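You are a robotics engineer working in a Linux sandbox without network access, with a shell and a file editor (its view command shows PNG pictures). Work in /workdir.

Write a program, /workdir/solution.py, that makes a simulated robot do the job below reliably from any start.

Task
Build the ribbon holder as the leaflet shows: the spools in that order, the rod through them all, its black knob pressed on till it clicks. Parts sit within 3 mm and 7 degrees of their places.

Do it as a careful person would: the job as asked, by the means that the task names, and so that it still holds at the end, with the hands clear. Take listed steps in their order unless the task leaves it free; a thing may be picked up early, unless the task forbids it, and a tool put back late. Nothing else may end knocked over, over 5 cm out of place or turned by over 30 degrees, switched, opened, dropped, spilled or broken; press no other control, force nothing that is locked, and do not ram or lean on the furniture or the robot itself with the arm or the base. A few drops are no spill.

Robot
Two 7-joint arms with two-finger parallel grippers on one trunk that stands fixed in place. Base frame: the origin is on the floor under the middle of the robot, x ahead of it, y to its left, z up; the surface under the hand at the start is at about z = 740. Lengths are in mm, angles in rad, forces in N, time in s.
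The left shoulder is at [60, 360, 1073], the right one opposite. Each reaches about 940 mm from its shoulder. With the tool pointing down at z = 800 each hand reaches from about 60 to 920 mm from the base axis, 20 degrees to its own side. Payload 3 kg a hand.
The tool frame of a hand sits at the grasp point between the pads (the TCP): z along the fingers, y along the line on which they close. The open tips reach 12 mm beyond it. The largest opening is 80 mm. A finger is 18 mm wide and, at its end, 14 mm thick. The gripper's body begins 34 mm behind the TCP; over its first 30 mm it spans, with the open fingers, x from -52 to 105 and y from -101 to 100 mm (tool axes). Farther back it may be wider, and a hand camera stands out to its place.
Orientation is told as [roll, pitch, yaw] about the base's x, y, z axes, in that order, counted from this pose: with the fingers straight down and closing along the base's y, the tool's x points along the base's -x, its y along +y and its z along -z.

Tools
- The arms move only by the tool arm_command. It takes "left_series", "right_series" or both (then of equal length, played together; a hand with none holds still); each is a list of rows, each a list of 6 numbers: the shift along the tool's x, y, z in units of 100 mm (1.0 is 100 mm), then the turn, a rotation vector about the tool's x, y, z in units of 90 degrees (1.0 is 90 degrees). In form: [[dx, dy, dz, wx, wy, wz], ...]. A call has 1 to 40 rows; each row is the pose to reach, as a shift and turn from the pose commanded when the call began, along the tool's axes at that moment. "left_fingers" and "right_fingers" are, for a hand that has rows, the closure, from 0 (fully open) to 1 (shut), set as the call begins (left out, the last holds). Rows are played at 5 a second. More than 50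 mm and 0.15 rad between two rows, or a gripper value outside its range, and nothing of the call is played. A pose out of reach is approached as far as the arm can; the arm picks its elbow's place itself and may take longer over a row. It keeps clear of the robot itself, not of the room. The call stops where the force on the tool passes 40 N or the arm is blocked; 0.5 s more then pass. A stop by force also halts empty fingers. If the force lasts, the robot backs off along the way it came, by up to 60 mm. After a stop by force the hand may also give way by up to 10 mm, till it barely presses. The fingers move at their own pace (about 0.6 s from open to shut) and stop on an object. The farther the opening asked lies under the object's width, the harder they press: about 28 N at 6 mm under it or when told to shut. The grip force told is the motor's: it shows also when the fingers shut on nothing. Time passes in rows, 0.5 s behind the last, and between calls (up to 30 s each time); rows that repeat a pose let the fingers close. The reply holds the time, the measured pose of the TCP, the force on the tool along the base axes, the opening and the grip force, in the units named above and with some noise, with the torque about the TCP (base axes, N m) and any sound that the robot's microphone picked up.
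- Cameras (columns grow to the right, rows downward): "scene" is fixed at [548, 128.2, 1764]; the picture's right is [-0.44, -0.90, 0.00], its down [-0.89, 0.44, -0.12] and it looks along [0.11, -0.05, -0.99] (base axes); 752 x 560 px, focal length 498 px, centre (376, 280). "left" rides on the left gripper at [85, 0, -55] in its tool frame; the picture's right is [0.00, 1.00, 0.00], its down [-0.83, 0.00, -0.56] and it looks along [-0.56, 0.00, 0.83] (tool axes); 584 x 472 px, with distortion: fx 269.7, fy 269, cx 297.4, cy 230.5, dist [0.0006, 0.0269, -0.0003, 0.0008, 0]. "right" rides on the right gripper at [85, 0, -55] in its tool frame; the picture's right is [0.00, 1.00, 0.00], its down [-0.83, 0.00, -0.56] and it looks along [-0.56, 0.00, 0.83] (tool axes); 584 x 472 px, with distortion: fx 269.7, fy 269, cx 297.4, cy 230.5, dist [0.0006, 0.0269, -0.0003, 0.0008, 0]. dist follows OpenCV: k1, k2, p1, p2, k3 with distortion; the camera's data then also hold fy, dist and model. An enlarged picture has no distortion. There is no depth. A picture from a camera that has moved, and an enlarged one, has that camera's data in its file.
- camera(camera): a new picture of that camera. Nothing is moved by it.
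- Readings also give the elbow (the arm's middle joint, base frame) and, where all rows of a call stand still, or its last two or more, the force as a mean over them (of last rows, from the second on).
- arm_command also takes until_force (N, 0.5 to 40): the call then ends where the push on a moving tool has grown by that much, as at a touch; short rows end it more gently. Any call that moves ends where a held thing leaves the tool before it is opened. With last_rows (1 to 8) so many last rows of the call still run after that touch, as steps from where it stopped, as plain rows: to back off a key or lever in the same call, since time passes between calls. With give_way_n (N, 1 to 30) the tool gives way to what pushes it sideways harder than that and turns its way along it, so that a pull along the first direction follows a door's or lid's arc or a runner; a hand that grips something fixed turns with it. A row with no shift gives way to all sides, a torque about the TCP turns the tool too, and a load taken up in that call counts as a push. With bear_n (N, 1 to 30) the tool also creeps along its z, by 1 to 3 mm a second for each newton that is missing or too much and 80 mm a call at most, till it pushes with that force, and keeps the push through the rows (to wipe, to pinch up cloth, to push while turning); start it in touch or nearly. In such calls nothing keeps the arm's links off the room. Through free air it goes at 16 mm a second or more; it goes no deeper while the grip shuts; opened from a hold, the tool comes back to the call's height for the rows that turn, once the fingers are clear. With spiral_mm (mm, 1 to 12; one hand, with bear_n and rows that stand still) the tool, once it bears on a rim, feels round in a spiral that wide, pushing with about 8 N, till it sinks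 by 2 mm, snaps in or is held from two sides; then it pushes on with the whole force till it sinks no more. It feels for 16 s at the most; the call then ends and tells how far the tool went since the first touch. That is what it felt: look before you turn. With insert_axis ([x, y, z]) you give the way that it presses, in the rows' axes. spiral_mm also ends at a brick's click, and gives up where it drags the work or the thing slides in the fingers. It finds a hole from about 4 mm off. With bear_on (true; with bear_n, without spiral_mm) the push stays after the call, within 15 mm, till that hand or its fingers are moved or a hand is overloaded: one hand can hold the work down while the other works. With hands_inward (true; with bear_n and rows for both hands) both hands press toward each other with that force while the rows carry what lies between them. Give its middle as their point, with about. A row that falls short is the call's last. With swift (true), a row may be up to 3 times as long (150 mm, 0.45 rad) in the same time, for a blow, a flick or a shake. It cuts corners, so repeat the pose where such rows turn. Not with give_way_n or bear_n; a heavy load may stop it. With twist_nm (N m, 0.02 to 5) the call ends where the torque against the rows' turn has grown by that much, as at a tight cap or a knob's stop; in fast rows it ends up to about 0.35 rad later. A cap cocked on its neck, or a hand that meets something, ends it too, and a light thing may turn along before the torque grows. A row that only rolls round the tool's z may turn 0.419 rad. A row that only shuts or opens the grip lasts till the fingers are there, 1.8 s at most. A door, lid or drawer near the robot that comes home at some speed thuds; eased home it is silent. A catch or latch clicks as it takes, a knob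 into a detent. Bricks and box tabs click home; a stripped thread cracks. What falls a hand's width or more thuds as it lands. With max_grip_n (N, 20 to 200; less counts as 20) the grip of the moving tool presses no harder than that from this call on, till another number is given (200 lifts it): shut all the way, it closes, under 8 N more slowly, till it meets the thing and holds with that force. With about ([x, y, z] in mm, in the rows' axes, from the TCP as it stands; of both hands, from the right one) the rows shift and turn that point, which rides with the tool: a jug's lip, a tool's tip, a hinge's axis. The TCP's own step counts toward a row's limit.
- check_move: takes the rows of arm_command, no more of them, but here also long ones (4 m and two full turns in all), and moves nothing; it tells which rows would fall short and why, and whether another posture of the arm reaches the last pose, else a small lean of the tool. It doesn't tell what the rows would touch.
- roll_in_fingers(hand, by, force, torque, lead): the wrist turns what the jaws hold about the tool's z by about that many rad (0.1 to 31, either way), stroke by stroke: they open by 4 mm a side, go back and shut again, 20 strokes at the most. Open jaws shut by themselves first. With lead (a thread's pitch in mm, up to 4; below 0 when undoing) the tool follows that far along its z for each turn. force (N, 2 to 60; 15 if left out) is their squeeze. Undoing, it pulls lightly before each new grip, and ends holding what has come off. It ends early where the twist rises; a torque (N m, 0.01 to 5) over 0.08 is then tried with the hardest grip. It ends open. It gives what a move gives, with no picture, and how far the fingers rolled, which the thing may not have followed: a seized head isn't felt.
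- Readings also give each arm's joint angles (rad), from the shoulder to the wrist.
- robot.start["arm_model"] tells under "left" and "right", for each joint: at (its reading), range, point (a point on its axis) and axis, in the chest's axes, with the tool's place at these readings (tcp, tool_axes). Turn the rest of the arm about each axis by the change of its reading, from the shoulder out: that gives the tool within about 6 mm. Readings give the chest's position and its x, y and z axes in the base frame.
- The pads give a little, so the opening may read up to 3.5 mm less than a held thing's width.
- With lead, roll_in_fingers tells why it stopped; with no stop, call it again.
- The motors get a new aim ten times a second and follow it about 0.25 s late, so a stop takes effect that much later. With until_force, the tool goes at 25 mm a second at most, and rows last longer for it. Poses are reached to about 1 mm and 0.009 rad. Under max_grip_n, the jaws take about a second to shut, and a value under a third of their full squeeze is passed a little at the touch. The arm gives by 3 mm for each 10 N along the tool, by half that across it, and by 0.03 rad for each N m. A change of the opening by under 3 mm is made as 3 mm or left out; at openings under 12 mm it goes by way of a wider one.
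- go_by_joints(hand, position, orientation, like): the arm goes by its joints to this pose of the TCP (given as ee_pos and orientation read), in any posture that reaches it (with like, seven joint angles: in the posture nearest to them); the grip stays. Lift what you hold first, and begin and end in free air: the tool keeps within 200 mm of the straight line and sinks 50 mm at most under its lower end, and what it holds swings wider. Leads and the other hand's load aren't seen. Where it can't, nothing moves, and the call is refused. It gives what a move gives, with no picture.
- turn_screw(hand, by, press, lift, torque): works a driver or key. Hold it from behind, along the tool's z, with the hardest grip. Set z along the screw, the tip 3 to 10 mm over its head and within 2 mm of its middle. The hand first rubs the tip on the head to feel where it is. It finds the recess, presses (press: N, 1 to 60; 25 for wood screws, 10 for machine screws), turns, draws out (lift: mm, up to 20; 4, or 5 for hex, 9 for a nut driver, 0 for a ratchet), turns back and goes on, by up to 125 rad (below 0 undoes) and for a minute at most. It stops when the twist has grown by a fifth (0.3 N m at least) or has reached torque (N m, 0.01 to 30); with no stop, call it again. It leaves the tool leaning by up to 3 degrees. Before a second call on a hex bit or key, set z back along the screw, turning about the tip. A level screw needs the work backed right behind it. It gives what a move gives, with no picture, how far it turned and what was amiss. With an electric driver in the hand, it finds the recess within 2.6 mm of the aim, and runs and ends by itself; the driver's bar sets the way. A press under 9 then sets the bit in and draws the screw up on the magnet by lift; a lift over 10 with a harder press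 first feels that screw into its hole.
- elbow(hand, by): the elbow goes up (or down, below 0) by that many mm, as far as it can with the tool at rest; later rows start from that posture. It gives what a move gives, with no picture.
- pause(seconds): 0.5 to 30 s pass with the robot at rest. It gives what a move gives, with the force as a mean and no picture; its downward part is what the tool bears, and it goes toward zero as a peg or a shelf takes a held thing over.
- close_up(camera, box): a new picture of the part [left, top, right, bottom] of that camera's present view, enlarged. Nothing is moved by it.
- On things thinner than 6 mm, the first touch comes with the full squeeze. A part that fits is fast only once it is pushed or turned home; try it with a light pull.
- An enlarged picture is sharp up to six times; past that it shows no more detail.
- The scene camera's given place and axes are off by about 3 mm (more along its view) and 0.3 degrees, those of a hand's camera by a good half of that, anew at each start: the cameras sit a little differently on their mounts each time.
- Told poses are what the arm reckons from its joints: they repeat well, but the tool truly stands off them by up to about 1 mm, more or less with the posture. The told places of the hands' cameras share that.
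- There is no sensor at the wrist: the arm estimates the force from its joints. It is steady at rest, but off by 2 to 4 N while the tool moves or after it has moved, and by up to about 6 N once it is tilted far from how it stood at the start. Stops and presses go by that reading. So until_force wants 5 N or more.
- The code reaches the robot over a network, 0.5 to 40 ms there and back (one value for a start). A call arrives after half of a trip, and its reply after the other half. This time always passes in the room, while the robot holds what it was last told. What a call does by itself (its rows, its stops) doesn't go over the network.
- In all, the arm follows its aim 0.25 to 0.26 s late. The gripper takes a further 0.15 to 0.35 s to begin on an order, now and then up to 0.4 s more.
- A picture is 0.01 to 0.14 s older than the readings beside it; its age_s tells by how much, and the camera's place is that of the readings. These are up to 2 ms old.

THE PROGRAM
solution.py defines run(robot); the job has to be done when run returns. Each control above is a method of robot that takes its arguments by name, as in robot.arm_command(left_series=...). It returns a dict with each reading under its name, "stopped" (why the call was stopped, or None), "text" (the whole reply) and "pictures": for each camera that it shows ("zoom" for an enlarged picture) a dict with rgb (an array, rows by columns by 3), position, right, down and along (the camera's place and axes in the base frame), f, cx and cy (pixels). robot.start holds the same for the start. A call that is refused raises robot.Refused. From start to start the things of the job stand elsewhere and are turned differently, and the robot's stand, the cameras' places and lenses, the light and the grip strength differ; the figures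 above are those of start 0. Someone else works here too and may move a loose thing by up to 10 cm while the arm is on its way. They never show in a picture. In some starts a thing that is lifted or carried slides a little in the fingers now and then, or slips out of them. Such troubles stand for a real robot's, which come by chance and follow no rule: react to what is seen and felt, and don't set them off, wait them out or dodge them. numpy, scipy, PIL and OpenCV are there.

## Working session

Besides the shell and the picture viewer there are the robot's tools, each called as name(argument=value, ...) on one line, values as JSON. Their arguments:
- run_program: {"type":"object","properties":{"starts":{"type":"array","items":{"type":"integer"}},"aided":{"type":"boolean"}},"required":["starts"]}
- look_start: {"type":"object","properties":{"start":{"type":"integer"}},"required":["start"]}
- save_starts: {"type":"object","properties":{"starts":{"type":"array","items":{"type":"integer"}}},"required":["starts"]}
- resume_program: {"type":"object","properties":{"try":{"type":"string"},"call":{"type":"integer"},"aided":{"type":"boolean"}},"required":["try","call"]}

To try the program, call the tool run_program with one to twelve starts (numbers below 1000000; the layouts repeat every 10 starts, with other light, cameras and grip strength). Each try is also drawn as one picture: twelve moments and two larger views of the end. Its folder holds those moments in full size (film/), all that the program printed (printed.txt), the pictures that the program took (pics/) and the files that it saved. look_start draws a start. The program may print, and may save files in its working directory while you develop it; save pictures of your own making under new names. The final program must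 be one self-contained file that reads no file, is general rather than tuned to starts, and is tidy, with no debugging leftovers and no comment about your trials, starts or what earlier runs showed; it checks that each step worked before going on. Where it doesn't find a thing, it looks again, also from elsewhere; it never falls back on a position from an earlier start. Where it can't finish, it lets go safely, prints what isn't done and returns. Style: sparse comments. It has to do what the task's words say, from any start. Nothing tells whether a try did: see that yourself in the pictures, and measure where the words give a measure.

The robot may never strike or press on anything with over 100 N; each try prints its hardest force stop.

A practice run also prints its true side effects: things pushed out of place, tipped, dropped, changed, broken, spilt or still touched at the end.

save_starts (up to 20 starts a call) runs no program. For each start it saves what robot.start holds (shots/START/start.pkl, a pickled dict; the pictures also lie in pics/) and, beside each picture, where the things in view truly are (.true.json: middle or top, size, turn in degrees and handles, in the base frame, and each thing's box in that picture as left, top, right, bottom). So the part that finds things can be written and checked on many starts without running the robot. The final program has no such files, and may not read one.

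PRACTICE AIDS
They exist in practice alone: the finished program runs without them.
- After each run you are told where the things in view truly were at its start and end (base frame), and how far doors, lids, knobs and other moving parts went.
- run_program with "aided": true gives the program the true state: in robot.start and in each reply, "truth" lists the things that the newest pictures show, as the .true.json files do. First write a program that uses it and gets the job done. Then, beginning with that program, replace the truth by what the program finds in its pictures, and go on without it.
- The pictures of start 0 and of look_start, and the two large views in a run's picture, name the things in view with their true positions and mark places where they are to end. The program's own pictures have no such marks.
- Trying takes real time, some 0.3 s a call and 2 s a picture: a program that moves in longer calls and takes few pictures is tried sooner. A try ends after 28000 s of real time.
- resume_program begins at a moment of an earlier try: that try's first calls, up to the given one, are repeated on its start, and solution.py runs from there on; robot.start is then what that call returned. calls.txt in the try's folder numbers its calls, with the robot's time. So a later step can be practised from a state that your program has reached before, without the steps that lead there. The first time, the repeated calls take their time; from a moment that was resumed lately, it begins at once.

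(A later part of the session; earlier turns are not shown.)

```bash
cd /workdir && cat dev/src/35_bench.py dev/src/40_plan.py
```

```text
# ---------------------------------------------------------------- what lies where

CRADLES = Shape().solid((-8, -8, 19), (1, 8, 30)).solid((-8, -8, 163), (1, 8, 174))
UNSEEN = 40.0


class Part:
    def __init__(self, name, kind, place=None):
        self.name, self.kind, self.shape = name, kind, SHAPES[kind]
        self.place = place
        self.T, self.built = None, False
        self.inspected, self.misses = None, []

    def corners(self, T=None):
        return apply(self.T if T is None else T, self.shape.corners())

    def surroundings(self, margin):
        corners = self.shape.corners()
        return apply(self.T, corners + margin * np.sign(corners))

    def middle(self, T=None):
        return apply(self.T if T is None else T, self.shape.middle())


class Bench:
    """The parts, the boards and all else on the table."""

    def __init__(self, rig):
        self.rig = rig
        self.base = Part("base", "base")
        self.panels = [Part(f"{which} panel", "panel") for which in ("first", "second")]
        self.spools = [Part(f"{colour} spool", colour) for colour in SPOOL_COLOURS]
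        self.rod = Part("rod", "rod", shift(98.5, 0, AXIS) @ LYING)
        self.knob = Part("knob", "knob", shift(-100.5, 0, AXIS) @ LYING)
        self.rail = Part("top rail", "rail", shift(0, 0, 83))
        self.boards = [Part(kind, kind) for kind in ("parts board", "reel board")]
        self.parts = [self.base, *self.panels, *self.spools, self.rod, self.knob, self.rail]
        self.top = self.seen = self.clutter = self.ground = self.cradles = None

    def held(self):
        return [arm.load.part for arm in self.rig.arms if arm.load]

    def loose(self):
        return [p for p in self.parts[1:] if not p.built and p not in self.held()]

    def mounted(self):
        return [p for p in self.parts[1:] if p.built]

    def things(self, *without):
        return [(p.shape, p.T) for p in self.parts if p.T is not None and p not in [*self.held(), *without]]

    def heights(self, *without):
        """The height map; what no picture has shown counts as covered."""
        return raised(np.maximum(self.ground, TABLE + UNSEEN * (self.top & ~self.seen)), self.things(*without))

    def set_base(self, T):
        self.base.T = T
        for part in self.mounted():
            part.T = T @ part.place

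    def map_table(self, view):
        self.top, self.seen, self.clutter = read_table(view)
        self.ground = self.clutter

    def map_boards(self):
        self.ground = raised(self.clutter, [(board.shape, board.T) for board in self.boards if board.T is not None])
        if self.cradles is not None:
            self.ground = raised(self.ground, [(CRADLES, self.boards[0].T @ self.cradles)])

    def map_cradles(self):
        board = self.boards[0]
        if board.T is not None and self.rod.T is not None:
            flat = aligned(self.rod.T, Z, self.rod.T[:3, 2] * (X + Y))
            self.cradles = inv(board.T) @ aligned(flat, X, Z)
            self.map_boards()

    def rest(self, part, T):
        """T at the height and slant that the things under the part give it."""
        heights = raised(self.ground, self.things(part))
        corners = part.corners(T)
        level = np.median(heights[cells((corners + part.middle(T)) / 2)])
        if part.kind in ("panel", "rail") or part is self.rod and abs(level - TABLE - 8) > 3:
            return rested(part.shape, T, ndimage.grey_erosion(heights, 2))
        if part is self.base or part in self.boards:
            level = TABLE
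        elif part is self.rod:
            level = TABLE + 13
        elif part in self.spools and abs(T[2, 2]) < 0.5 and abs(level - TABLE - 15) < 3:
            level -= 9
        return shift(z=level - corners[:, 2].min()) @ T

    def measure(self, part, view, prior, reach=8.0):
        """Fits a part that lies loose; gives its pose and how well the picture bears that out."""
        others = [] if part in self.boards else self.things(part)
        if part is self.base:
            others = self.things(part, *self.mounted()) + [(p.shape, prior @ p.place) for p in self.mounted()]
        near = view.eye[2] < 1400

        def fitted(T, depth, slant, span):
            T, share = fit(alone(part.shape), T, [view], np.array([8, 8, depth, slant, slant, 12]), others, span)
            return T, share * min(1.0, filled(view, part.shape, T, others) / 0.6)

        T = self.rest(part, prior)
        slant = 3.0 if near and np.abs(T[2, :3]).max() < 0.9995 else 0.2
        T, share = fitted(self.rest(part, fitted(T, 1, slant, reach)[0]), 1, slant, 4)
        best = T if near else self.rest(part, T), share
        if share < 0.8 and part not in self.boards + [self.knob]:
            for start in (T, prior):
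                T, share = fitted(start, 12 if near else 2, 15, reach)
                if part.corners(T)[:, 2].min() > TABLE - 4:
                    best = max(best, (T, share - 0.1), key=lambda b: b[1])
        return best

    def examine(self, part, view):
        """Like `measure`, but weighs the poses that a rod or a knob is easily taken for."""
        if part is self.rod:
            poses = [part.T @ shift(z=d) for d in range(-30, 31, 10)] + [part.T @ shift(z=193) @ turn(X, 180)]
            return max((self.measure(part, view, T) for T in poses), key=lambda b: b[1])
        return self.examine_knob(view) if part is self.knob else self.measure(part, view, part.T, 11)

    def examine_knob(self, view):
        """Tries each attitude on each surface near by, and takes the one whose edges are sharpest."""
        knob, found = self.knob, []
        others, ray = self.things(knob), knob.T[:3, 3] - view.eye
        heights = raised(self.ground, others)
        levels, counts = np.unique(heights[cells(knob.surroundings(3))].round(), return_counts=True)
        attitudes = [turn(Z, yaw) @ rest for rest, yaws in RESTS["knob"] for yaw in yaws] + [turn(X, 180)]
        for level in levels[np.argsort(-counts)[:2]]:
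            for T in attitudes:
                T = pose(view.eye + ray * (level - knob.corners(T)[:, 2].min() - view.eye[2]) / ray[2], T)
                for reach in (8, 2):
                    T, share = fit(alone(knob.shape), T, [view], np.array([8, 8, 0.02, 0.02, 0.02, 15]), others, reach)
                under = heights[cells((knob.corners(T) + T[:3, 3]) / 2)].max()
                score = crispness(view, knob.shape, T, others) + 0.3 * share - 0.15 * (abs(under - level) > 3)
                if T[2, 2] < -0.9:
                    score += 0.2 if shows_hole(view, T) else -0.2
                found.append((score + 0.05 * (T[2, 2] > 0.9), T, share))
        _, T, share = max(found, key=lambda f: f[0])
        self.dbg = found
        return T, share * min(1.0, filled(view, knob.shape, T, others) / 0.6)

    def refine(self, view, part):
        """Measures the boards and the loose parts near one that is to be taken."""
        for other in self.boards + self.loose():
            if other is not part and other.T is not None:
                if norm(apply(other.T, footprint(other)) - part.middle()).min() < 70:
                    T, share = self.measure(other, view, other.T, 5.5)
                    if share > 0.75 and gap(T, other.T)[0] < 9 and gap(T, other.T)[1] < 4:
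                        other.T = T
                        self.map_boards()

    def find(self, part, view, arm=None, least=0.5):
        """Searches a whole picture for a part, and looks closely at what may be it."""
        allowed = self.top & seen_cells(view) & ~morph(self.clutter > TABLE, cv2.MORPH_DILATE, 4)
        for other in self.boards + self.parts:
            alike = other.shape.colours[0] == part.shape.colours[0] or (part is self.rod and other is self.rail)
            if alike and other is not part and other.T is not None:
                allowed &= silhouette(other.shape, other.T, view.eye) == 0
        heights = self.clutter if part in self.boards + [self.base] else raised(self.ground, self.things(part))
        inside = morph(self.top, cv2.MORPH_ERODE, 20) & (reach_of(self.rig.arms) < 1050)
        rough = [T for _, T in guesses(view, part.kind, heights, allowed) if inside[cells(part.middle(T))]]
        best, near = (least, None), 0.6 * np.ptp(part.shape.corners(), axis=0).max()
        for _ in range(3):
            if not rough or best[0] > 0.75:
                break
            here = [norm(part.middle(T) - part.middle(rough[0])) < near for T in rough]
            close = self.close_up(arm, np.vstack([part.corners(T) for T, h in zip(rough, here) if h]))
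            for k, T in enumerate(T for T, h in zip(rough, here) if h):
                T, share = self.measure(part, close, T)
                if part is self.base:
                    T = ruler_in_front(close, T)
                best = max(best, (share - 0.02 * k, T), key=lambda b: b[0])
            rough = [T for T, h in zip(rough, here) if not h]
        if best[1] is not None:
            part.T = best[1]
            self.seen |= morph(raised(0 * self.ground, [(part.shape, part.T)]) > 0, cv2.MORPH_DILATE, 40)
        return best[1] is not None

    def close_up(self, arm, points):
        return self.rig.view(arm, np.vstack([points - 10, points + 10]))


def reach_of(arms):
    """For each cell: how far it is from the nearest of these arms' shoulders."""
    return np.min([norm(PLANE[..., :2] - arm.shoulder[:2]) for arm in arms], 0)


def footprint(part):
    """Points on the box round a part, in its own frame."""
    corners = part.shape.corners()
    return lattice(corners.min(0), corners.max(0), 16)


def filled(view, shape, T, others):
    """The share of a part's own colour just inside its outline."""
    P, N, outer = shape.contour(apply(inv(T), view.eye))
    P = apply(T, (P - 2.5 * N)[outer])
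    P = P[view.sees(P, others)]
    if len(P) < 8:
        return 0.0
    F = view.colour(view.sample(P[None], view.smooth(1.0)))[0]
    return float(np.mean(np.min([misfit(F, name) for name in shape.colours], 0) < 6))


def shows_hole(view, T):
    hole, face = (view.sample(apply(T, Shape().ring(0, radius, -10).points)[None]).mean() for radius in (2, 8))
    return hole < 0.6 * face


def ruler_in_front(view, T):
    strip = np.linspace((-90, -39, 11), (90, -39, 11), 40)[None]
    return max((T, T @ turn(Z, 180)), key=lambda U: view.sample(apply(U, strip), view.chance("yellow")).mean())


# ---------------------------------------------------------------- planning

def lattice(lo, hi, step):
    """Points on the faces of a box."""
    P = np.stack(np.meshgrid(*(np.linspace(a, b, int(np.ceil((b - a) / step)) + 1) for a, b in zip(lo, hi))), -1)
    return P[np.any((P == lo) | (P == hi), -1)]


def finger_points(closed, opening):
    P = np.vstack([lattice((-9, closed / 2, -6), (9, opening / 2 + 14.5, 12), 7),
                   lattice((-10, opening / 2 + 14, -15), (10, opening / 2 + 21, -8), 10),
                   lattice((-11, opening / 2 + 14, -34), (11, opening / 2 + 26, -19), 11)])
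    return np.vstack([P, P * (1, -1, 1)])


def body_points():
    palm = lattice((-20, -102, -104), (20, 102, -34), 12)
    palm = palm[palm[:, 2] > -104]
    palm[:, 0] *= 1 + (-34 - palm[:, 2]) / 120 * (np.abs(palm[:, 1]) < 60)
    camera = apply(MOUNT, lattice((-14, -14, -25), (14, 14, 1), 14))
    around = np.stack([np.cos(np.arange(20) * np.pi / 10), np.sin(np.arange(20) * np.pi / 10), np.zeros(20)], -1)
    wrist = [around * r + z * Z for r, z in ((46, -110), (48, -135), (50, -160), (62, -207), (62, -260))]
    return np.vstack([palm, lattice((-52, -16, -81), (-28, 16, -45), 12), lattice((30, -13, -66), (76, 13, -62), 13),
                      camera, *wrist])


BODY = body_points()


class Space:
    """Tells how far a hand stays above a height map."""

    def __init__(self, heights):
        self.tight = cv2.dilate(heights, np.ones((3, 3), np.uint8))
        self.wide = cv2.dilate(heights, disc(10))

    def above(self, poses, points):
        P = apply(poses, points)
        at = cells(P)
        return (P[..., 2] - self.tight[at]).min(-1), (P[..., 2] - self.wide[at]).min(-1)

    def judge(self, poses, closed, opening):
        """How far each tool pose has to rise to be clear, and the cost of its closeness to things."""
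        fingers, fingers_wide = self.above(poses, finger_points(closed, opening))
        body, body_wide = self.above(poses, BODY)
        rise = np.maximum(np.maximum(1.8 - fingers, 4 - body), 0)
        return rise, np.clip((14 - body_wide - rise) / 10, 0, 2) ** 2 + np.clip(-(fingers_wide + rise) / 5, 0, 0.7)


class Hold:
    """A pair of faces (or a drum's axis) to grip: the frame's y is the closing line, its origin the pads' aim."""

    def __init__(self, frame, width, face, cost=0.0, spare=14.0):
        self.frame, self.width, self.cost, self.opening = frame, width, cost, width + spare
        self.face = np.vstack([lattice(lo, hi, 2) for lo, hi in face])
        self.full = 7.5 if np.ptp(self.face[:, :2]) == 0 else 32.0

    def bearing(self, grasps):
        """How much of the pads bears on the part, from 0 to 1."""
        P = apply(inv(grasps), self.face)
        inside = np.minimum(9 - np.abs(P[..., 0]), 9 - np.abs(P[..., 2] - 3))
        return np.minimum(np.clip(inside / 3, 0, 1).sum(-1) / self.full, 1)


HOLDS = {
    "base": [Hold(shift(x, 0, 11.5) @ turn(Z, 90), 35, [((x, -18, -3), (x, 18, 11))], abs(x) / 15, 8)
             for x in (0, -PITCH, PITCH)],
    "panel": [Hold(shift(x), 48, [((-46, 0, -6), (32, 0, 6))], abs(x - 14) / 25) for x in (22, 14, 2, -14, -32)]
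    + [Hold(shift(x), 48, [((-46, 0, -6), (32, 0, 6))], 1.5, 6) for x in (22, 2, -32)]
    + [Hold(shift(x, y) @ turn(X, 90), 12, [((-46, -24, 0), (32, 24, 0))], 1) for x in (20, 0) for y in (-12, 12)],
    "rail": [Hold(shift(x), 34, [((-100, 0, -6), (100, 0, 6))], abs(x) / 12) for x in (0, -20, 20, -40, 40)],
    "rod": [Hold(shift(z=z), 22, [((0, 0, -5), (0, 0, 9))]) for z in (1, -2)],
    "knob": [Hold(shift(z=z), 22, [((0, 0, -10), (0, 0, 7))]) for z in (2, 4, 6)],
    **{colour: [Hold(shift(), 50, [((0, 0, -11), (0, 0, 11))])] for colour in SPOOL_COLOURS}}
SWEEP = np.array([turn(Y, a) @ turn(Z, side) @ shift(z=-back)
                  for a in range(0, 360, 4) for side in (0, 180) for back in (3, 5.5)])
FLIPS = {"base": [], "rod": [], "knob": [], "panel": [X], "rail": [Z]}
STEEPEST = np.cos(np.radians(66))
RELEASE = 8.0


def spins(kind, T, rolls=(0,)):
    """The poses of a round part that look like T and have their y level, or rolled by these angles."""
    if SHAPES[kind].boxes:
        return [T]
    if abs(T[2, 2]) > 0.9:
        return [T @ turn(Z, a) for a in range(0, 180, 15)]
    level = np.degrees(np.arctan2(T[2, 1], T[2, 0]))
    return [T @ turn(Z, level + roll) for roll in rolls]


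def likenesses(kind, T):
    flipped = [T] + [T @ turn(axis, 180) for axis in FLIPS.get(kind, [X])]
    halves = [shift()] if SHAPES[kind].boxes else [shift(), turn(Z, 180)]
    return np.array([V @ half for U in flipped for V in spins(kind, U) for half in halves])


def tilt_of(T):
    return np.degrees(np.arctan2(T[..., 2, 0], -T[..., 2, 2]))


class Task:
    """Where a part is to go: the arms that may take it, its goals, the shifts it passes, and a cost by tool tilt."""

    def __init__(self, arms, goals, ways=((0, 0, 0),), tilts=(-90, 90), strictness=0.1):
        self.arms, self.goals, self.ways = arms, goals, [shift(*way) for way in ways]
        self.tilts, self.strictness = tilts, strictness

    def taste(self, poses):
        tilt = tilt_of(poses)
        return self.strictness * np.abs(tilt - np.clip(tilt, *self.tilts))


class Grip:
    """A way to hold a part: `grasp` is the tool's pose in the part's frame."""

    def __init__(self, arm, part, hold, grasp, source, goal=None, cost=0.0):
        self.arm, self.part, self.hold, self.grasp = arm, part, hold, grasp
        self.source, self.goal, self.cost = source, goal, cost


def grasps(part, T, space):
    """For each hold: the part's poses, the grasps on them that are clear of all else, and their costs."""
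    for hold in HOLDS[part.kind]:
        poses = np.array(spins(part.kind, T, (0, -15, 15, -30, 30)))
        sources, tools = np.repeat(poses, len(SWEEP), 0), (poses[:, None] @ hold.frame @ SWEEP).reshape(-1, 4, 4)
        keep = (-tools[:, 2, 2] > STEEPEST) & (np.abs(tools[:, 2, 1]) < 0.55)
        if not keep.any():
            continue
        sources, tools = sources[keep], tools[keep]
        rise, cost = space.judge(tools, hold.width, hold.opening)
        tools[:, 2, 3] += rise
        found = inv(sources) @ tools
        bearing = hold.bearing(found)
        keep = (bearing > 0.3) & (rise < 15)
        cost += hold.cost + 6 * (1 - bearing) ** 2 + 2 * (1 + tools[:, 2, 2]) + 4 * np.abs(tools[:, 2, 1])
        for miss in part.misses:
            cost += 3 * (norm(tools[:, :3, 3] - miss[:3, 3]) < 15) * np.maximum(1 - gap_angles(miss, tools) / 30, 0)
        if keep.any():
            yield hold, sources[keep], found[keep], cost[keep]


def transfers(arms, part, T, task, here, there):
    """Grips that take a part from T to one of the task's goals, the best first."""
    goals = np.concatenate([likenesses(part.kind, goal) for goal in task.goals])
    out, best = [], 40.0
    for hold, sources, found, floor in grasps(part, T, here):
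        ends = goals[:, None] @ found
        floor = floor + 2 * (1 + ends[..., 2, 2]) + task.taste(ends)
        g, f = np.nonzero((-ends[..., 2, 2] > STEEPEST) & (floor < best))
        order = np.argsort(floor[g, f])
        for chunk in np.split(order, np.arange(150, len(order), 150)):
            if not len(chunk) or floor[g[chunk[0]], f[chunk[0]]] > best + 2:
                break
            cost = floor[g[chunk], f[chunk]]
            stations = np.array([way @ ends[g[chunk], f[chunk]] for way in task.ways])
            for poses in stations:
                rise, close = there.judge(poses, hold.width, hold.width + RELEASE)
                cost = cost + np.where(rise > 1.2, np.inf, close / len(stations) + rise ** 2)
            clear = np.isfinite(cost)
            for arm in arms if clear.any() else []:
                picks = sources[f[chunk[clear]]] @ found[f[chunk[clear]]]
                (first, q), *later = (arm.postures(poses) for poses in [picks, *stations[:, clear]])
                total = cost[clear] + first + np.mean([c for c, _ in later], 0) + gap_angles(arm.T, picks) / 150
                total += np.abs(q[:, 6] - later[0][1][:, 6]) ** 2 / 12
                out += [Grip(arm, part, hold, found[f[k]], sources[f[k]], goals[g[k]], c)
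                        for k, c in zip(chunk[clear], total) if c < 40]
                best = min(best, total.min())
    return sorted(out, key=lambda grip: grip.cost)


def gap_angles(T, poses):
    return np.degrees(norm(rotvec(poses @ inv(T))))


def routes(arm, start, end, space, points):
    """Ways over the things from one pose to another: turning either way round, as it goes or at one of the ends."""
    short = wrap(heading(end[:3, 1]) - heading(start[:3, 1]))
    out = []
    for yaw in (short, short - 360 * np.sign(short))[:1 + (abs(short) > 30)]:
        rest = pose(end[:3, 3], turn(Z, -yaw) @ end)
        distance, tilted = gap(start, rest)
        turns = int(max(abs(yaw), tilted) / 30) + 1
        together = np.linspace(0, 1, turns + 1)
        orders = [np.c_[together, together], np.c_[np.r_[0, together * 0 + 1], np.r_[0, together]],
                  np.c_[np.r_[together * 0, 1], np.r_[together, 1]]]
        for k, order in enumerate(orders[:1 + 2 * (turns > 1)]):
            path = np.array([pose(between(start, end, s)[:3, 3], turn(Z, yaw * t) @ between(start, rest, t))
                             for s, t in order])
            fine = np.array([between(a, b, t) for a, b in zip(path, path[1:])
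                             for t in np.linspace(0, 1, int(gap(a, b)[0] / 15) + 5)])
            path[:, 2, 3] = np.max(fine[:, 2, 3] + np.maximum(16 - space.above(fine, points)[1], 0))
            costs, joints = arm.postures(path)
            wrist = arm.joints[6] if gap(arm.T, start)[0] < 1 else joints[0, 6]
            wound = abs(joints[-1, 6] - wrist + np.radians(yaw)) > np.pi
            cost = np.minimum(costs[1:], 30).max() + abs(yaw) / 60 + 2 * (k > 0) + 12 * wound
            if path[0, 2, 3] < TABLE + 330:
                out.append((cost, list(path) + [end]))
    return [path for _, path in sorted(out, key=lambda route: route[0])[:4]]
```

```bash
cd /workdir && cat dev/src/45_site.py dev/src/50_handle.py
```

```text
# ---------------------------------------------------------------- room on the table

FOLLOWS = 0.75  # the share of the fingertips' turn that a part under them makes


def elbow_room(bench, heights):
    """For each cell: how far the flat, open surface reaches round it."""
    flat = cv2.dilate(heights, disc(2)) == cv2.erode(heights, disc(2))
    usable = (bench.ground == heights) & (heights < TABLE + 9) & bench.seen & morph(bench.top, cv2.MORPH_ERODE, 20)
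    return CELL * ndimage.distance_transform_edt(flat & usable)


def inland(bench):
    """For each cell: how far it is from the table's edge."""
    return CELL * ndimage.distance_transform_edt(np.pad(bench.top, 1))[1:-1, 1:-1]


def sites(bench):
    """Places for the base at which the right hand can work at the rod's end and the left at the knob's."""
    left, right = bench.rig.arms
    poses = np.array([bench.base.T] + [shift(x, y, TABLE + 11) @ turn(Z, yaw) for x in range(600, 780, 10)
                                       for y in range(-300, 310, 10) for yaw in range(-120, -50, 10)])
    outline = footprint(bench.base)
    room = np.where(bench.ground == TABLE, elbow_room(bench, bench.ground), 0)[cells(apply(poses, outline))].min(-1)
    cost = np.maximum(20 - room, 0) / 10 + np.abs(wrap(heading(poses[:, :3, 0]) + 90)) / 30
    cost += np.maximum(150 - inland(bench)[cells(poses[:, :3, 3])], 0) / 30
    cost[0] -= 1
    poses, cost = poses[room > 7], cost[room > 7]
    for part in bench.parts[1:]:
        if part.T is not None:
            near = clearance(poses, bench.base, part)
            cost += np.where(near < 10, 4 if part in bench.panels + [bench.knob] else 12, np.clip(2 - near / 25, 0, 2))
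    space = Space(raised(bench.ground, bench.things(bench.base, *bench.panels, *bench.spools, bench.rod, bench.knob)))
    for arm, T, width in ((left, shift(-108, 0, AXIS + 1) @ tool(180, 60), 22),
                          (left, shift(-130, 0, AXIS + 1) @ tool(180, 60), 22),
                          (left, shift(58, 0, AXIS + 2) @ tool(180, 12), 50),
                          (right, shift(115, 0, AXIS + 3) @ tool(180, -24), 22),
                          (right, shift(220, 0, AXIS + 3) @ tool(180, -24), 22),
                          (right, shift(325, 0, AXIS + 3) @ tool(180, -24), 22)):
        rise, close = space.judge(poses @ T, width, width + RELEASE)
        cost += np.minimum(arm.postures(poses @ T)[0], 99) / 2 + close + 2 * rise
    order = np.argsort(cost)
    return poses[order], cost[order]


def clearance(poses, base, part):
    """How far a part lies from the base, with the base at each of these poses."""
    P = apply(inv(poses) @ part.T, footprint(part))
    return norm(np.maximum(np.abs(P[..., :2]) - base.shape.corners().max(0)[:2], 0)).min(-1)


def spots(bench, part, arms, site):
    """Free places to set a part down, handy for these arms and clear of the base's site."""
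    heights = raised(bench.heights(part), [(bench.base.shape, site)])
    room = elbow_room(bench, heights)
    lane = np.abs(apply(inv(site), PLANE.reshape(-1, 3))[:, 1]).reshape(room.shape) < 70
    rest, headings = RESTS[part.kind][int(part is bench.knob and part.T[2, 2] < -0.5)]
    radius = np.sort(np.ptp(part.shape.corners(), axis=0))[1] / 2
    reach = reach_of(arms)
    cost = (np.maximum(radius + 60 - room, 0) / 15 + np.maximum(reach - 640, 0) / 40 + 1.5 * lane
            + norm(PLANE[..., :2] - part.T[:2, 3]) / 400 + np.maximum(170 - inland(bench), 0) / 30)
    cost[(room < radius + 14) | (reach > 800)] = np.inf
    for _ in range(7):
        at = np.unravel_index(cost.argmin(), cost.shape)
        if np.isinf(cost[at]):
            return
        for yaw in range(0, headings[-1] + 1, 30):
            T = shift(*PLANE[at]) @ turn(Z, yaw) @ rest @ shift(*-part.shape.middle())
            T[2, 3] += heights[at] - apply(T, part.shape.corners())[:, 2].min()
            if room[cells(apply(T, footprint(part)))].min() > 8:
                yield cost[at], T
        cost[norm(PLANE[..., :2] - PLANE[at][:2]) < 55] = np.inf


def awkwardness(bench, part, poses, space):
    """For each pose of a part: how far the arms are from getting their fingers round it."""
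    best = np.full(len(poses), np.inf)
    for hold in HOLDS[part.kind][:5:2]:
        tools = (np.array(spins(part.kind, part.T))[::3, None] @ hold.frame @ SWEEP[1::14]).reshape(-1, 4, 4)
        found = inv(part.T) @ tools[(-tools[:, 2, 2] > STEEPEST) & (np.abs(tools[:, 2, 1]) < 0.55)]
        for k, T in enumerate(poses if len(found) else []):
            tools = T @ found
            rise = space.judge(tools, hold.width, hold.opening)[0]
            tools[:, 2, 3] += rise
            stretch = np.min([arm.stretch(tools) for arm in bench.rig.arms], 0)
            best[k] = min(best[k], np.min(stretch / 3 + 12 * (1 - hold.bearing(inv(T) @ tools)) + rise / 5))
    return best


def fingertip_poses(part, arm, space):
    """Poses with the shut fingertips on top of a part, and their costs."""
    middle = part.middle()
    away = unit((middle - arm.shoulder) * (X + Y))
    size = np.sort(np.ptp(part.shape.corners(), axis=0))[1] / 2
    poses = np.array([shift(*(middle - away * size * back)[:2], TABLE) @ tool(heading(away) + 180 + yaw, tilt)
                      @ shift(-9, 0, -12) for back in (0, 0.3, 0.6) for tilt in (20, 30, 40, 48) for yaw in (-25, 0, 25)])
    poses[:, 2, 3] += 1.8 - space.above(poses, finger_points(0, 0))[0]
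    return poses, arm.postures(poses)[0] + space.judge(poses, 0, 0)[0] * 5 + np.repeat([0, 1, 3], 12)


def slides(bench, part):
    """The best stroke that draws a part to a better place: the arm, its path, and where the part will lie."""
    heights, under, middle = bench.heights(part), underside(part.shape, part.T), part.middle()
    space, eroded = Space(heights), ndimage.grey_erosion(heights, 2)
    inside = morph(bench.top, cv2.MORPH_ERODE, 16)

    def stroke(way, spin, t):
        return shift(*middle + t * way) @ turn(Z, t * spin) @ shift(*-middle)

    def free(way, spin):
        swept = cells(np.array([apply(stroke(way, FOLLOWS * spin, t), under) for t in np.linspace(0.1, 1, 10)]))
        return inside[swept].all() and all(np.all(level[swept] <= np.maximum(under[:, 2] + 3, level[cells(under)]))
                                           for level in (heights, space.wide))

    strokes = [(turn(Z, a)[:3, 0] * length, spin) for length in (25, 50, 80, 120) for a in np.arange(0, 360, 22.5)
               for spin in (0, -30, 30)]
    strokes = [(way, spin) for way, spin in strokes if free(way, spin)]
    results = [stroke(way, FOLLOWS * spin, 1) @ part.T for way, spin in strokes]
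    results = np.array([rested(part.shape, T, eroded) if part.shape.boxes else T for T in results])
    costs = awkwardness(bench, part, results, space) + [norm(way) / 60 + abs(spin) / 40 for way, spin in strokes]
    best = (np.inf, None)
    for arm in bench.rig.arms:
        starts, first = fingertip_poses(part, arm, Space(bench.heights()))
        for k in np.argsort(costs)[:25]:
            ends = stroke(*strokes[k], 1) @ starts
            total = costs[k] + (first + arm.postures(ends)[0]) / 6 + space.judge(ends, 0, 0)[0]
            if total.min() < best[0]:
                path = [stroke(*strokes[k], t) @ starts[total.argmin()] for t in (0, 0.5, 1)]
                best = total.min(), (arm, path, results[k])
    if best[1] is None:
        raise Trouble(f"the {part.name} can be neither taken nor drawn nearer")
    return best[1]


# ---------------------------------------------------------------- handling

HOVER = 70.0
FAIR = 7.0


class Handler:
    """Finds, takes, carries and sets down parts."""

    def __init__(self, rig, bench):
        self.rig, self.bench = rig, bench
        self.site = None

    def outline(self, grip):
        """Points on a hand and on what it holds."""
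        points = [BODY, finger_points(0, 80)]
        if grip:
            points.append(apply(inv(grip.grasp), footprint(grip.part)))
        return np.vstack(points)

    def route(self, arm, T, onward=()):
        """A way to T from which the arm can also go on by one of the onward ways."""
        for way in routes(arm, arm.T, T, Space(self.bench.heights()), self.outline(arm.load)):
            if onward and arm.reaches(way + onward[0]):
                return way
            if arm.reaches(way) and (not onward or any(arm.reaches(way + rest) for rest in onward[1:])):
                return way
        return None

    def go(self, arm, T, opening=None, onward=()):
        way = self.route(arm, T, onward) or self.route(arm, T)
        try:
            if way:
                return arm.move(*way, opening=opening)
        except OutOfReach as why:
            print(why)
        cost, joints = arm.postures(T[None])
        with suppress(OutOfReach):
            arm.move(shift(z=max(0, TABLE + 240 - arm.T[2, 3])) @ arm.T)
        if arm.T[2, 3] < TABLE + 150:
            raise Trouble(f"the {arm.side} arm has no room to change its posture")
        arm.swing(shift(z=max(0, TABLE + 240 - T[2, 3])) @ T, joints[0] if np.isfinite(cost[0]) else arm.joints)
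        arm.move(T, opening=opening)

    def park(self, *arms):
        for arm in arms:
            if gap(arm.T, arm.home)[0] > 20:
                self.go(arm, arm.home)

    def peer(self, arm, point, distance=230.0):
        """Points a hand's camera at a place from above; gives the picture."""
        poses = np.array([shift(*point) @ tool(yaw, tilt) @ MOUNT @ shift(z=-distance) @ inv(MOUNT)
                          for yaw in range(-90, 91, 30) for tilt in (-10, 5, 20, 34)])
        rise, _ = Space(self.bench.heights()).judge(shift(z=-30) @ poses, 0, 80)
        cost = arm.postures(poses)[0] + 9 * rise + np.abs(tilt_of(poses) - 25) / 30 + gap_angles(arm.T, poses) / 90
        if not cost.min() < 60:
            raise Trouble(f"the {arm.side} hand cannot look there")
        self.park(self.rig.other(arm))
        self.go(arm, poses[cost.argmin()])
        return self.rig.view(arm)

    def nearer(self, point):
        return min(self.rig.arms, key=lambda arm: norm(arm.shoulder - point))

    def search(self, part):
        """Looks for a part from above with the arms aside, then with the hands' cameras all over the table."""
        last = part.T
        self.park(*self.rig.arms)
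        if self.bench.find(part, self.rig.view()):
            return
        places = [(x, y, TABLE) for x in (660, 860) for y in (0, -260, 260, -520, 480)]
        for point in ([] if last is None else [last[:3, 3]]) + places:
            arm = self.nearer(point)
            try:
                if self.bench.find(part, self.peer(arm, point, 280), arm):
                    return
            except Trouble:
                continue
        raise Trouble(f"the {part.name} is nowhere to be seen")

    def look(self, arm, part, view=None):
        """Measures a loose part with a hand's camera; false if it had to be sought from elsewhere."""
        bench = self.bench
        view = view or self.rig.view(arm)
        bench.refine(view, part)
        for _ in range(2):
            T, share = bench.examine(part, bench.close_up(arm, part.surroundings(8)) if part is bench.knob else view)
            if share > 0.75 or not bench.find(part, view, arm, max(share + 0.03, 0.55)):
                break
        if share > 0.55:
            part.T = part.inspected = T
        else:
            self.search(part)
        return share > 0.55

    def options(self, part, task, T=None):
        space = Space(self.bench.heights(part))
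        return transfers(task.arms, part, part.T if T is None else T, task, space, space)

    def carries(self, grip, task):
        """The ways from above a part, down to it, and with it to its goal."""
        pick, space = grip.source @ grip.grasp, Space(self.bench.heights(grip.part))
        stations = [way @ grip.goal @ grip.grasp for way in task.ways]
        return [[pick] + way + stations for way in routes(
            grip.arm, shift(z=HOVER) @ pick, shift(z=40) @ stations[0], space, self.outline(grip))[:3]]

    def choose(self, grips, task):
        """The best grip for which the arm needs no change of posture."""
        tried = []
        for grip in grips:
            pick = grip.source @ grip.grasp
            ends = np.array([pick, grip.goal @ grip.grasp])
            if len(tried) > 7 or grip.cost > grips[0].cost + 8:
                break
            if not any(arm is grip.arm and max(gap(a, b)[1] for a, b in zip(ends, old)) < 20 for arm, old in tried):
                tried.append((grip.arm, ends))
                self.park(self.rig.other(grip.arm))
                if self.route(grip.arm, shift(z=HOVER) @ pick, self.carries(grip, task)):
                    return grip
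        return grips[0]

    def pick(self, part, task):
        """Takes a part for a task; gives the arm that holds it."""
        arm, seen = None, False
        for _ in range(5):
            grips = self.options(part, task)
            if not grips:
                raise Trouble(f"there is no way to take the {part.name}")
            handy = [g for g in grips if g.arm is arm and gap(arm.T, g.source @ g.grasp)[1] < 15]
            if seen and handy and handy[0].cost < grips[0].cost + 3:
                grip = handy[0]
                break
            grip = self.choose(grips, task)
            arm = grip.arm
            self.park(self.rig.other(arm))
            self.go(arm, shift(z=HOVER) @ grip.source @ grip.grasp, grip.hold.opening, self.carries(grip, task))
            seen = self.look(arm, part)
        else:
            raise Trouble(f"the {part.name} is never where it is expected")
        T = grip.source @ grip.grasp
        part.misses.append(T)
        arm.move(shift(z=HOVER - 25) @ T, opening=grip.hold.opening)
        arm.feel(T, 10)
        grip.grasp = inv(grip.source) @ arm.T
        if gap(arm.T, T)[0] > 6 or grip.hold.bearing(grip.grasp) < 0.2:
            raise Trouble(f"the fingers met something above the {part.name}")
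        arm.grip(0)
        if not (-1.9 if part is self.bench.knob else -4.5) < arm.opening - grip.hold.width < 2.9:
            arm.grip(grip.hold.opening)
            raise Trouble(f"the fingers did not close on the {part.name}")
        part.misses.pop()
        grip.grasp = shift(*-grip.hold.frame[:3, 1] * (inv(grip.hold.frame) @ grip.grasp)[1, 3]) @ grip.grasp
        arm.load = grip
        self.withdraw(arm)
        return arm

    def withdraw(self, arm):
        """Lifts the held part; a rod or a knob that is engaged is first drawn off along the holder."""
        bench, part = self.bench, arm.load.part
        if part in (bench.rod, bench.knob):
            x, y, z = (inv(bench.base.T) @ arm.T @ inv(arm.load.grasp))[:3, 3]
            way = 305 - x if part is bench.rod else -122 - x
            if np.hypot(y, z - AXIS) < 12 and (0 < way < 215 if part is bench.rod else -28 < way < 0):
                arm.move(shift(*bench.base.T[:3, 0] * way) @ arm.T, pace=10)
        arm.move(shift(z=20) @ arm.T, pace=10)

    def feel_grip(self, arm):
        grip = arm.load
        if arm.opening < grip.hold.width - 6:
            grip.part.T, arm.load = arm.T @ inv(grip.grasp), None
            raise Trouble(f"the {grip.part.name} slipped out of the fingers")

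    def see_grip(self, arm, view):
        """Measures how the held part sits in the fingers."""
        self.feel_grip(arm)
        grip = arm.load
        depth = 0.3 if grip.part is self.bench.knob else 4
        spread, best = np.array([0.6, 4, depth, 5, 0.5, 0.5]), (None, 0.0)
        for nudge in (shift(), shift(z=8), shift(x=8), shift(x=-8), turn(Y, 15), turn(Y, -15)):
            best = max(best, fit(alone(grip.part.shape), arm.T @ nudge @ inv(grip.grasp), [view], spread,
                                 self.bench.things(), 5.5, (arm.T @ MOUNT)[:3, :3]), key=lambda f: f[1])
            if best[1] > 0.7:
                break
        if best[1] < 0.4:
            raise Trouble(f"the {grip.part.name} cannot be made out in the fingers")
        grip.grasp = inv(best[0]) @ arm.T

    def let_go(self, arm):
        grip = arm.load
        grip.part.T = arm.T @ inv(grip.grasp)
        arm.grip(grip.hold.width + RELEASE)
        arm.load = None

    def set_down(self, arm):
        """Sets the held part down at its grip's goal, and looks where it came to lie."""
        grip = arm.load
        self.go(arm, shift(z=30) @ grip.goal @ grip.grasp)
        self.see_grip(arm, self.rig.view(arm))
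        arm.move(shift(z=12) @ grip.goal @ grip.grasp)
        arm.feel(shift(z=-4) @ grip.goal @ grip.grasp, 7)
        self.feel_grip(arm)
        self.let_go(arm)
        arm.move(shift(z=HOVER) @ arm.T)
        self.look(arm, grip.part)

    def put_away(self, arm):
        """Sets the held part down at the nearest free place that suits the grip."""
        grip, space = arm.load, Space(self.bench.heights())
        places = [grip.source] + [T for _, T in spots(self.bench, grip.part, [arm], self.site)]
        goals = np.concatenate([likenesses(grip.part.kind, T) for T in places])
        tools = goals @ grip.grasp
        cost = (arm.postures(tools)[0] + 3 * space.judge(tools, grip.hold.width, grip.hold.width + RELEASE)[0]
                + 40 * (-tools[:, 2, 2] < STEEPEST) + gap_angles(arm.T, tools) / 90
                + norm(tools[:, :3, 3] - arm.T[:3, 3]) / 200)
        grip.goal = goals[cost.argmin()]
        self.set_down(arm)

    def dump(self, arm):
        """Lowers the held part where it is till it touches, and lets go."""
        if arm.load:
            arm.feel(shift(z=TABLE - arm.T[2, 3]) @ arm.T, 7)
            self.let_go(arm)
            arm.move(shift(z=HOVER) @ arm.T)

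    def drag(self, part):
        """Draws a part that the fingers cannot get round to a better place, once it has been seen from near."""
        arm, path, result = slides(self.bench, part)
        self.park(self.rig.other(arm))
        self.go(arm, shift(z=HOVER) @ path[0], 60, [path])
        if part.T is part.inspected:
            arm.move(shift(z=25) @ path[0], opening=0)
            arm.feel(shift(z=-9) @ path[0], 6)
            if gap(arm.T, path[0])[0] < 7:
                arm.bear(arm.steps([T @ inv(path[0]) @ arm.T for T in path[1:]], 5), -Z, 10)
                part.T = result
            arm.move(shift(z=HOVER) @ arm.T)
            arm.grip(60)
        self.look(arm, part)

    def restage(self, part, task=None, limit=np.inf):
        """Moves a loose part to a free place, from which it can be taken for its task at under this cost."""
        choices = []
        for cost, T in spots(self.bench, part, task.arms if task else self.rig.arms, self.site):
            onward = [grip.cost for grip in self.options(part, task, T)[:1]] if task else [0]
            if onward and onward[0] < limit:
                choices.append((cost + onward[0], T))
        best = (np.inf, None)
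        for cost, T in sorted(choices, key=lambda choice: choice[0])[:30]:
            if cost < best[0] - 1:
                step = Task(self.rig.arms, [T])
                best = min([best] + [(cost + g.cost, step) for g in self.options(part, step)[:1]], key=lambda b: b[0])
        if best[1]:
            self.set_down(self.pick(part, best[1]))
        return best[1] is not None

    def fetch(self, part, task):
        """Takes a part for a task, by way of other places where it lies badly for that."""
        if part.T is None:
            self.search(part)
        for _ in range(8):
            cost = min([grip.cost for grip in self.options(part, task)[:1]] + [np.inf])
            if cost < FAIR:
                break
            if not self.restage(part, task, cost - 3):
                if np.isfinite(cost):
                    break
                self.drag(part)
        return self.pick(part, task)
```

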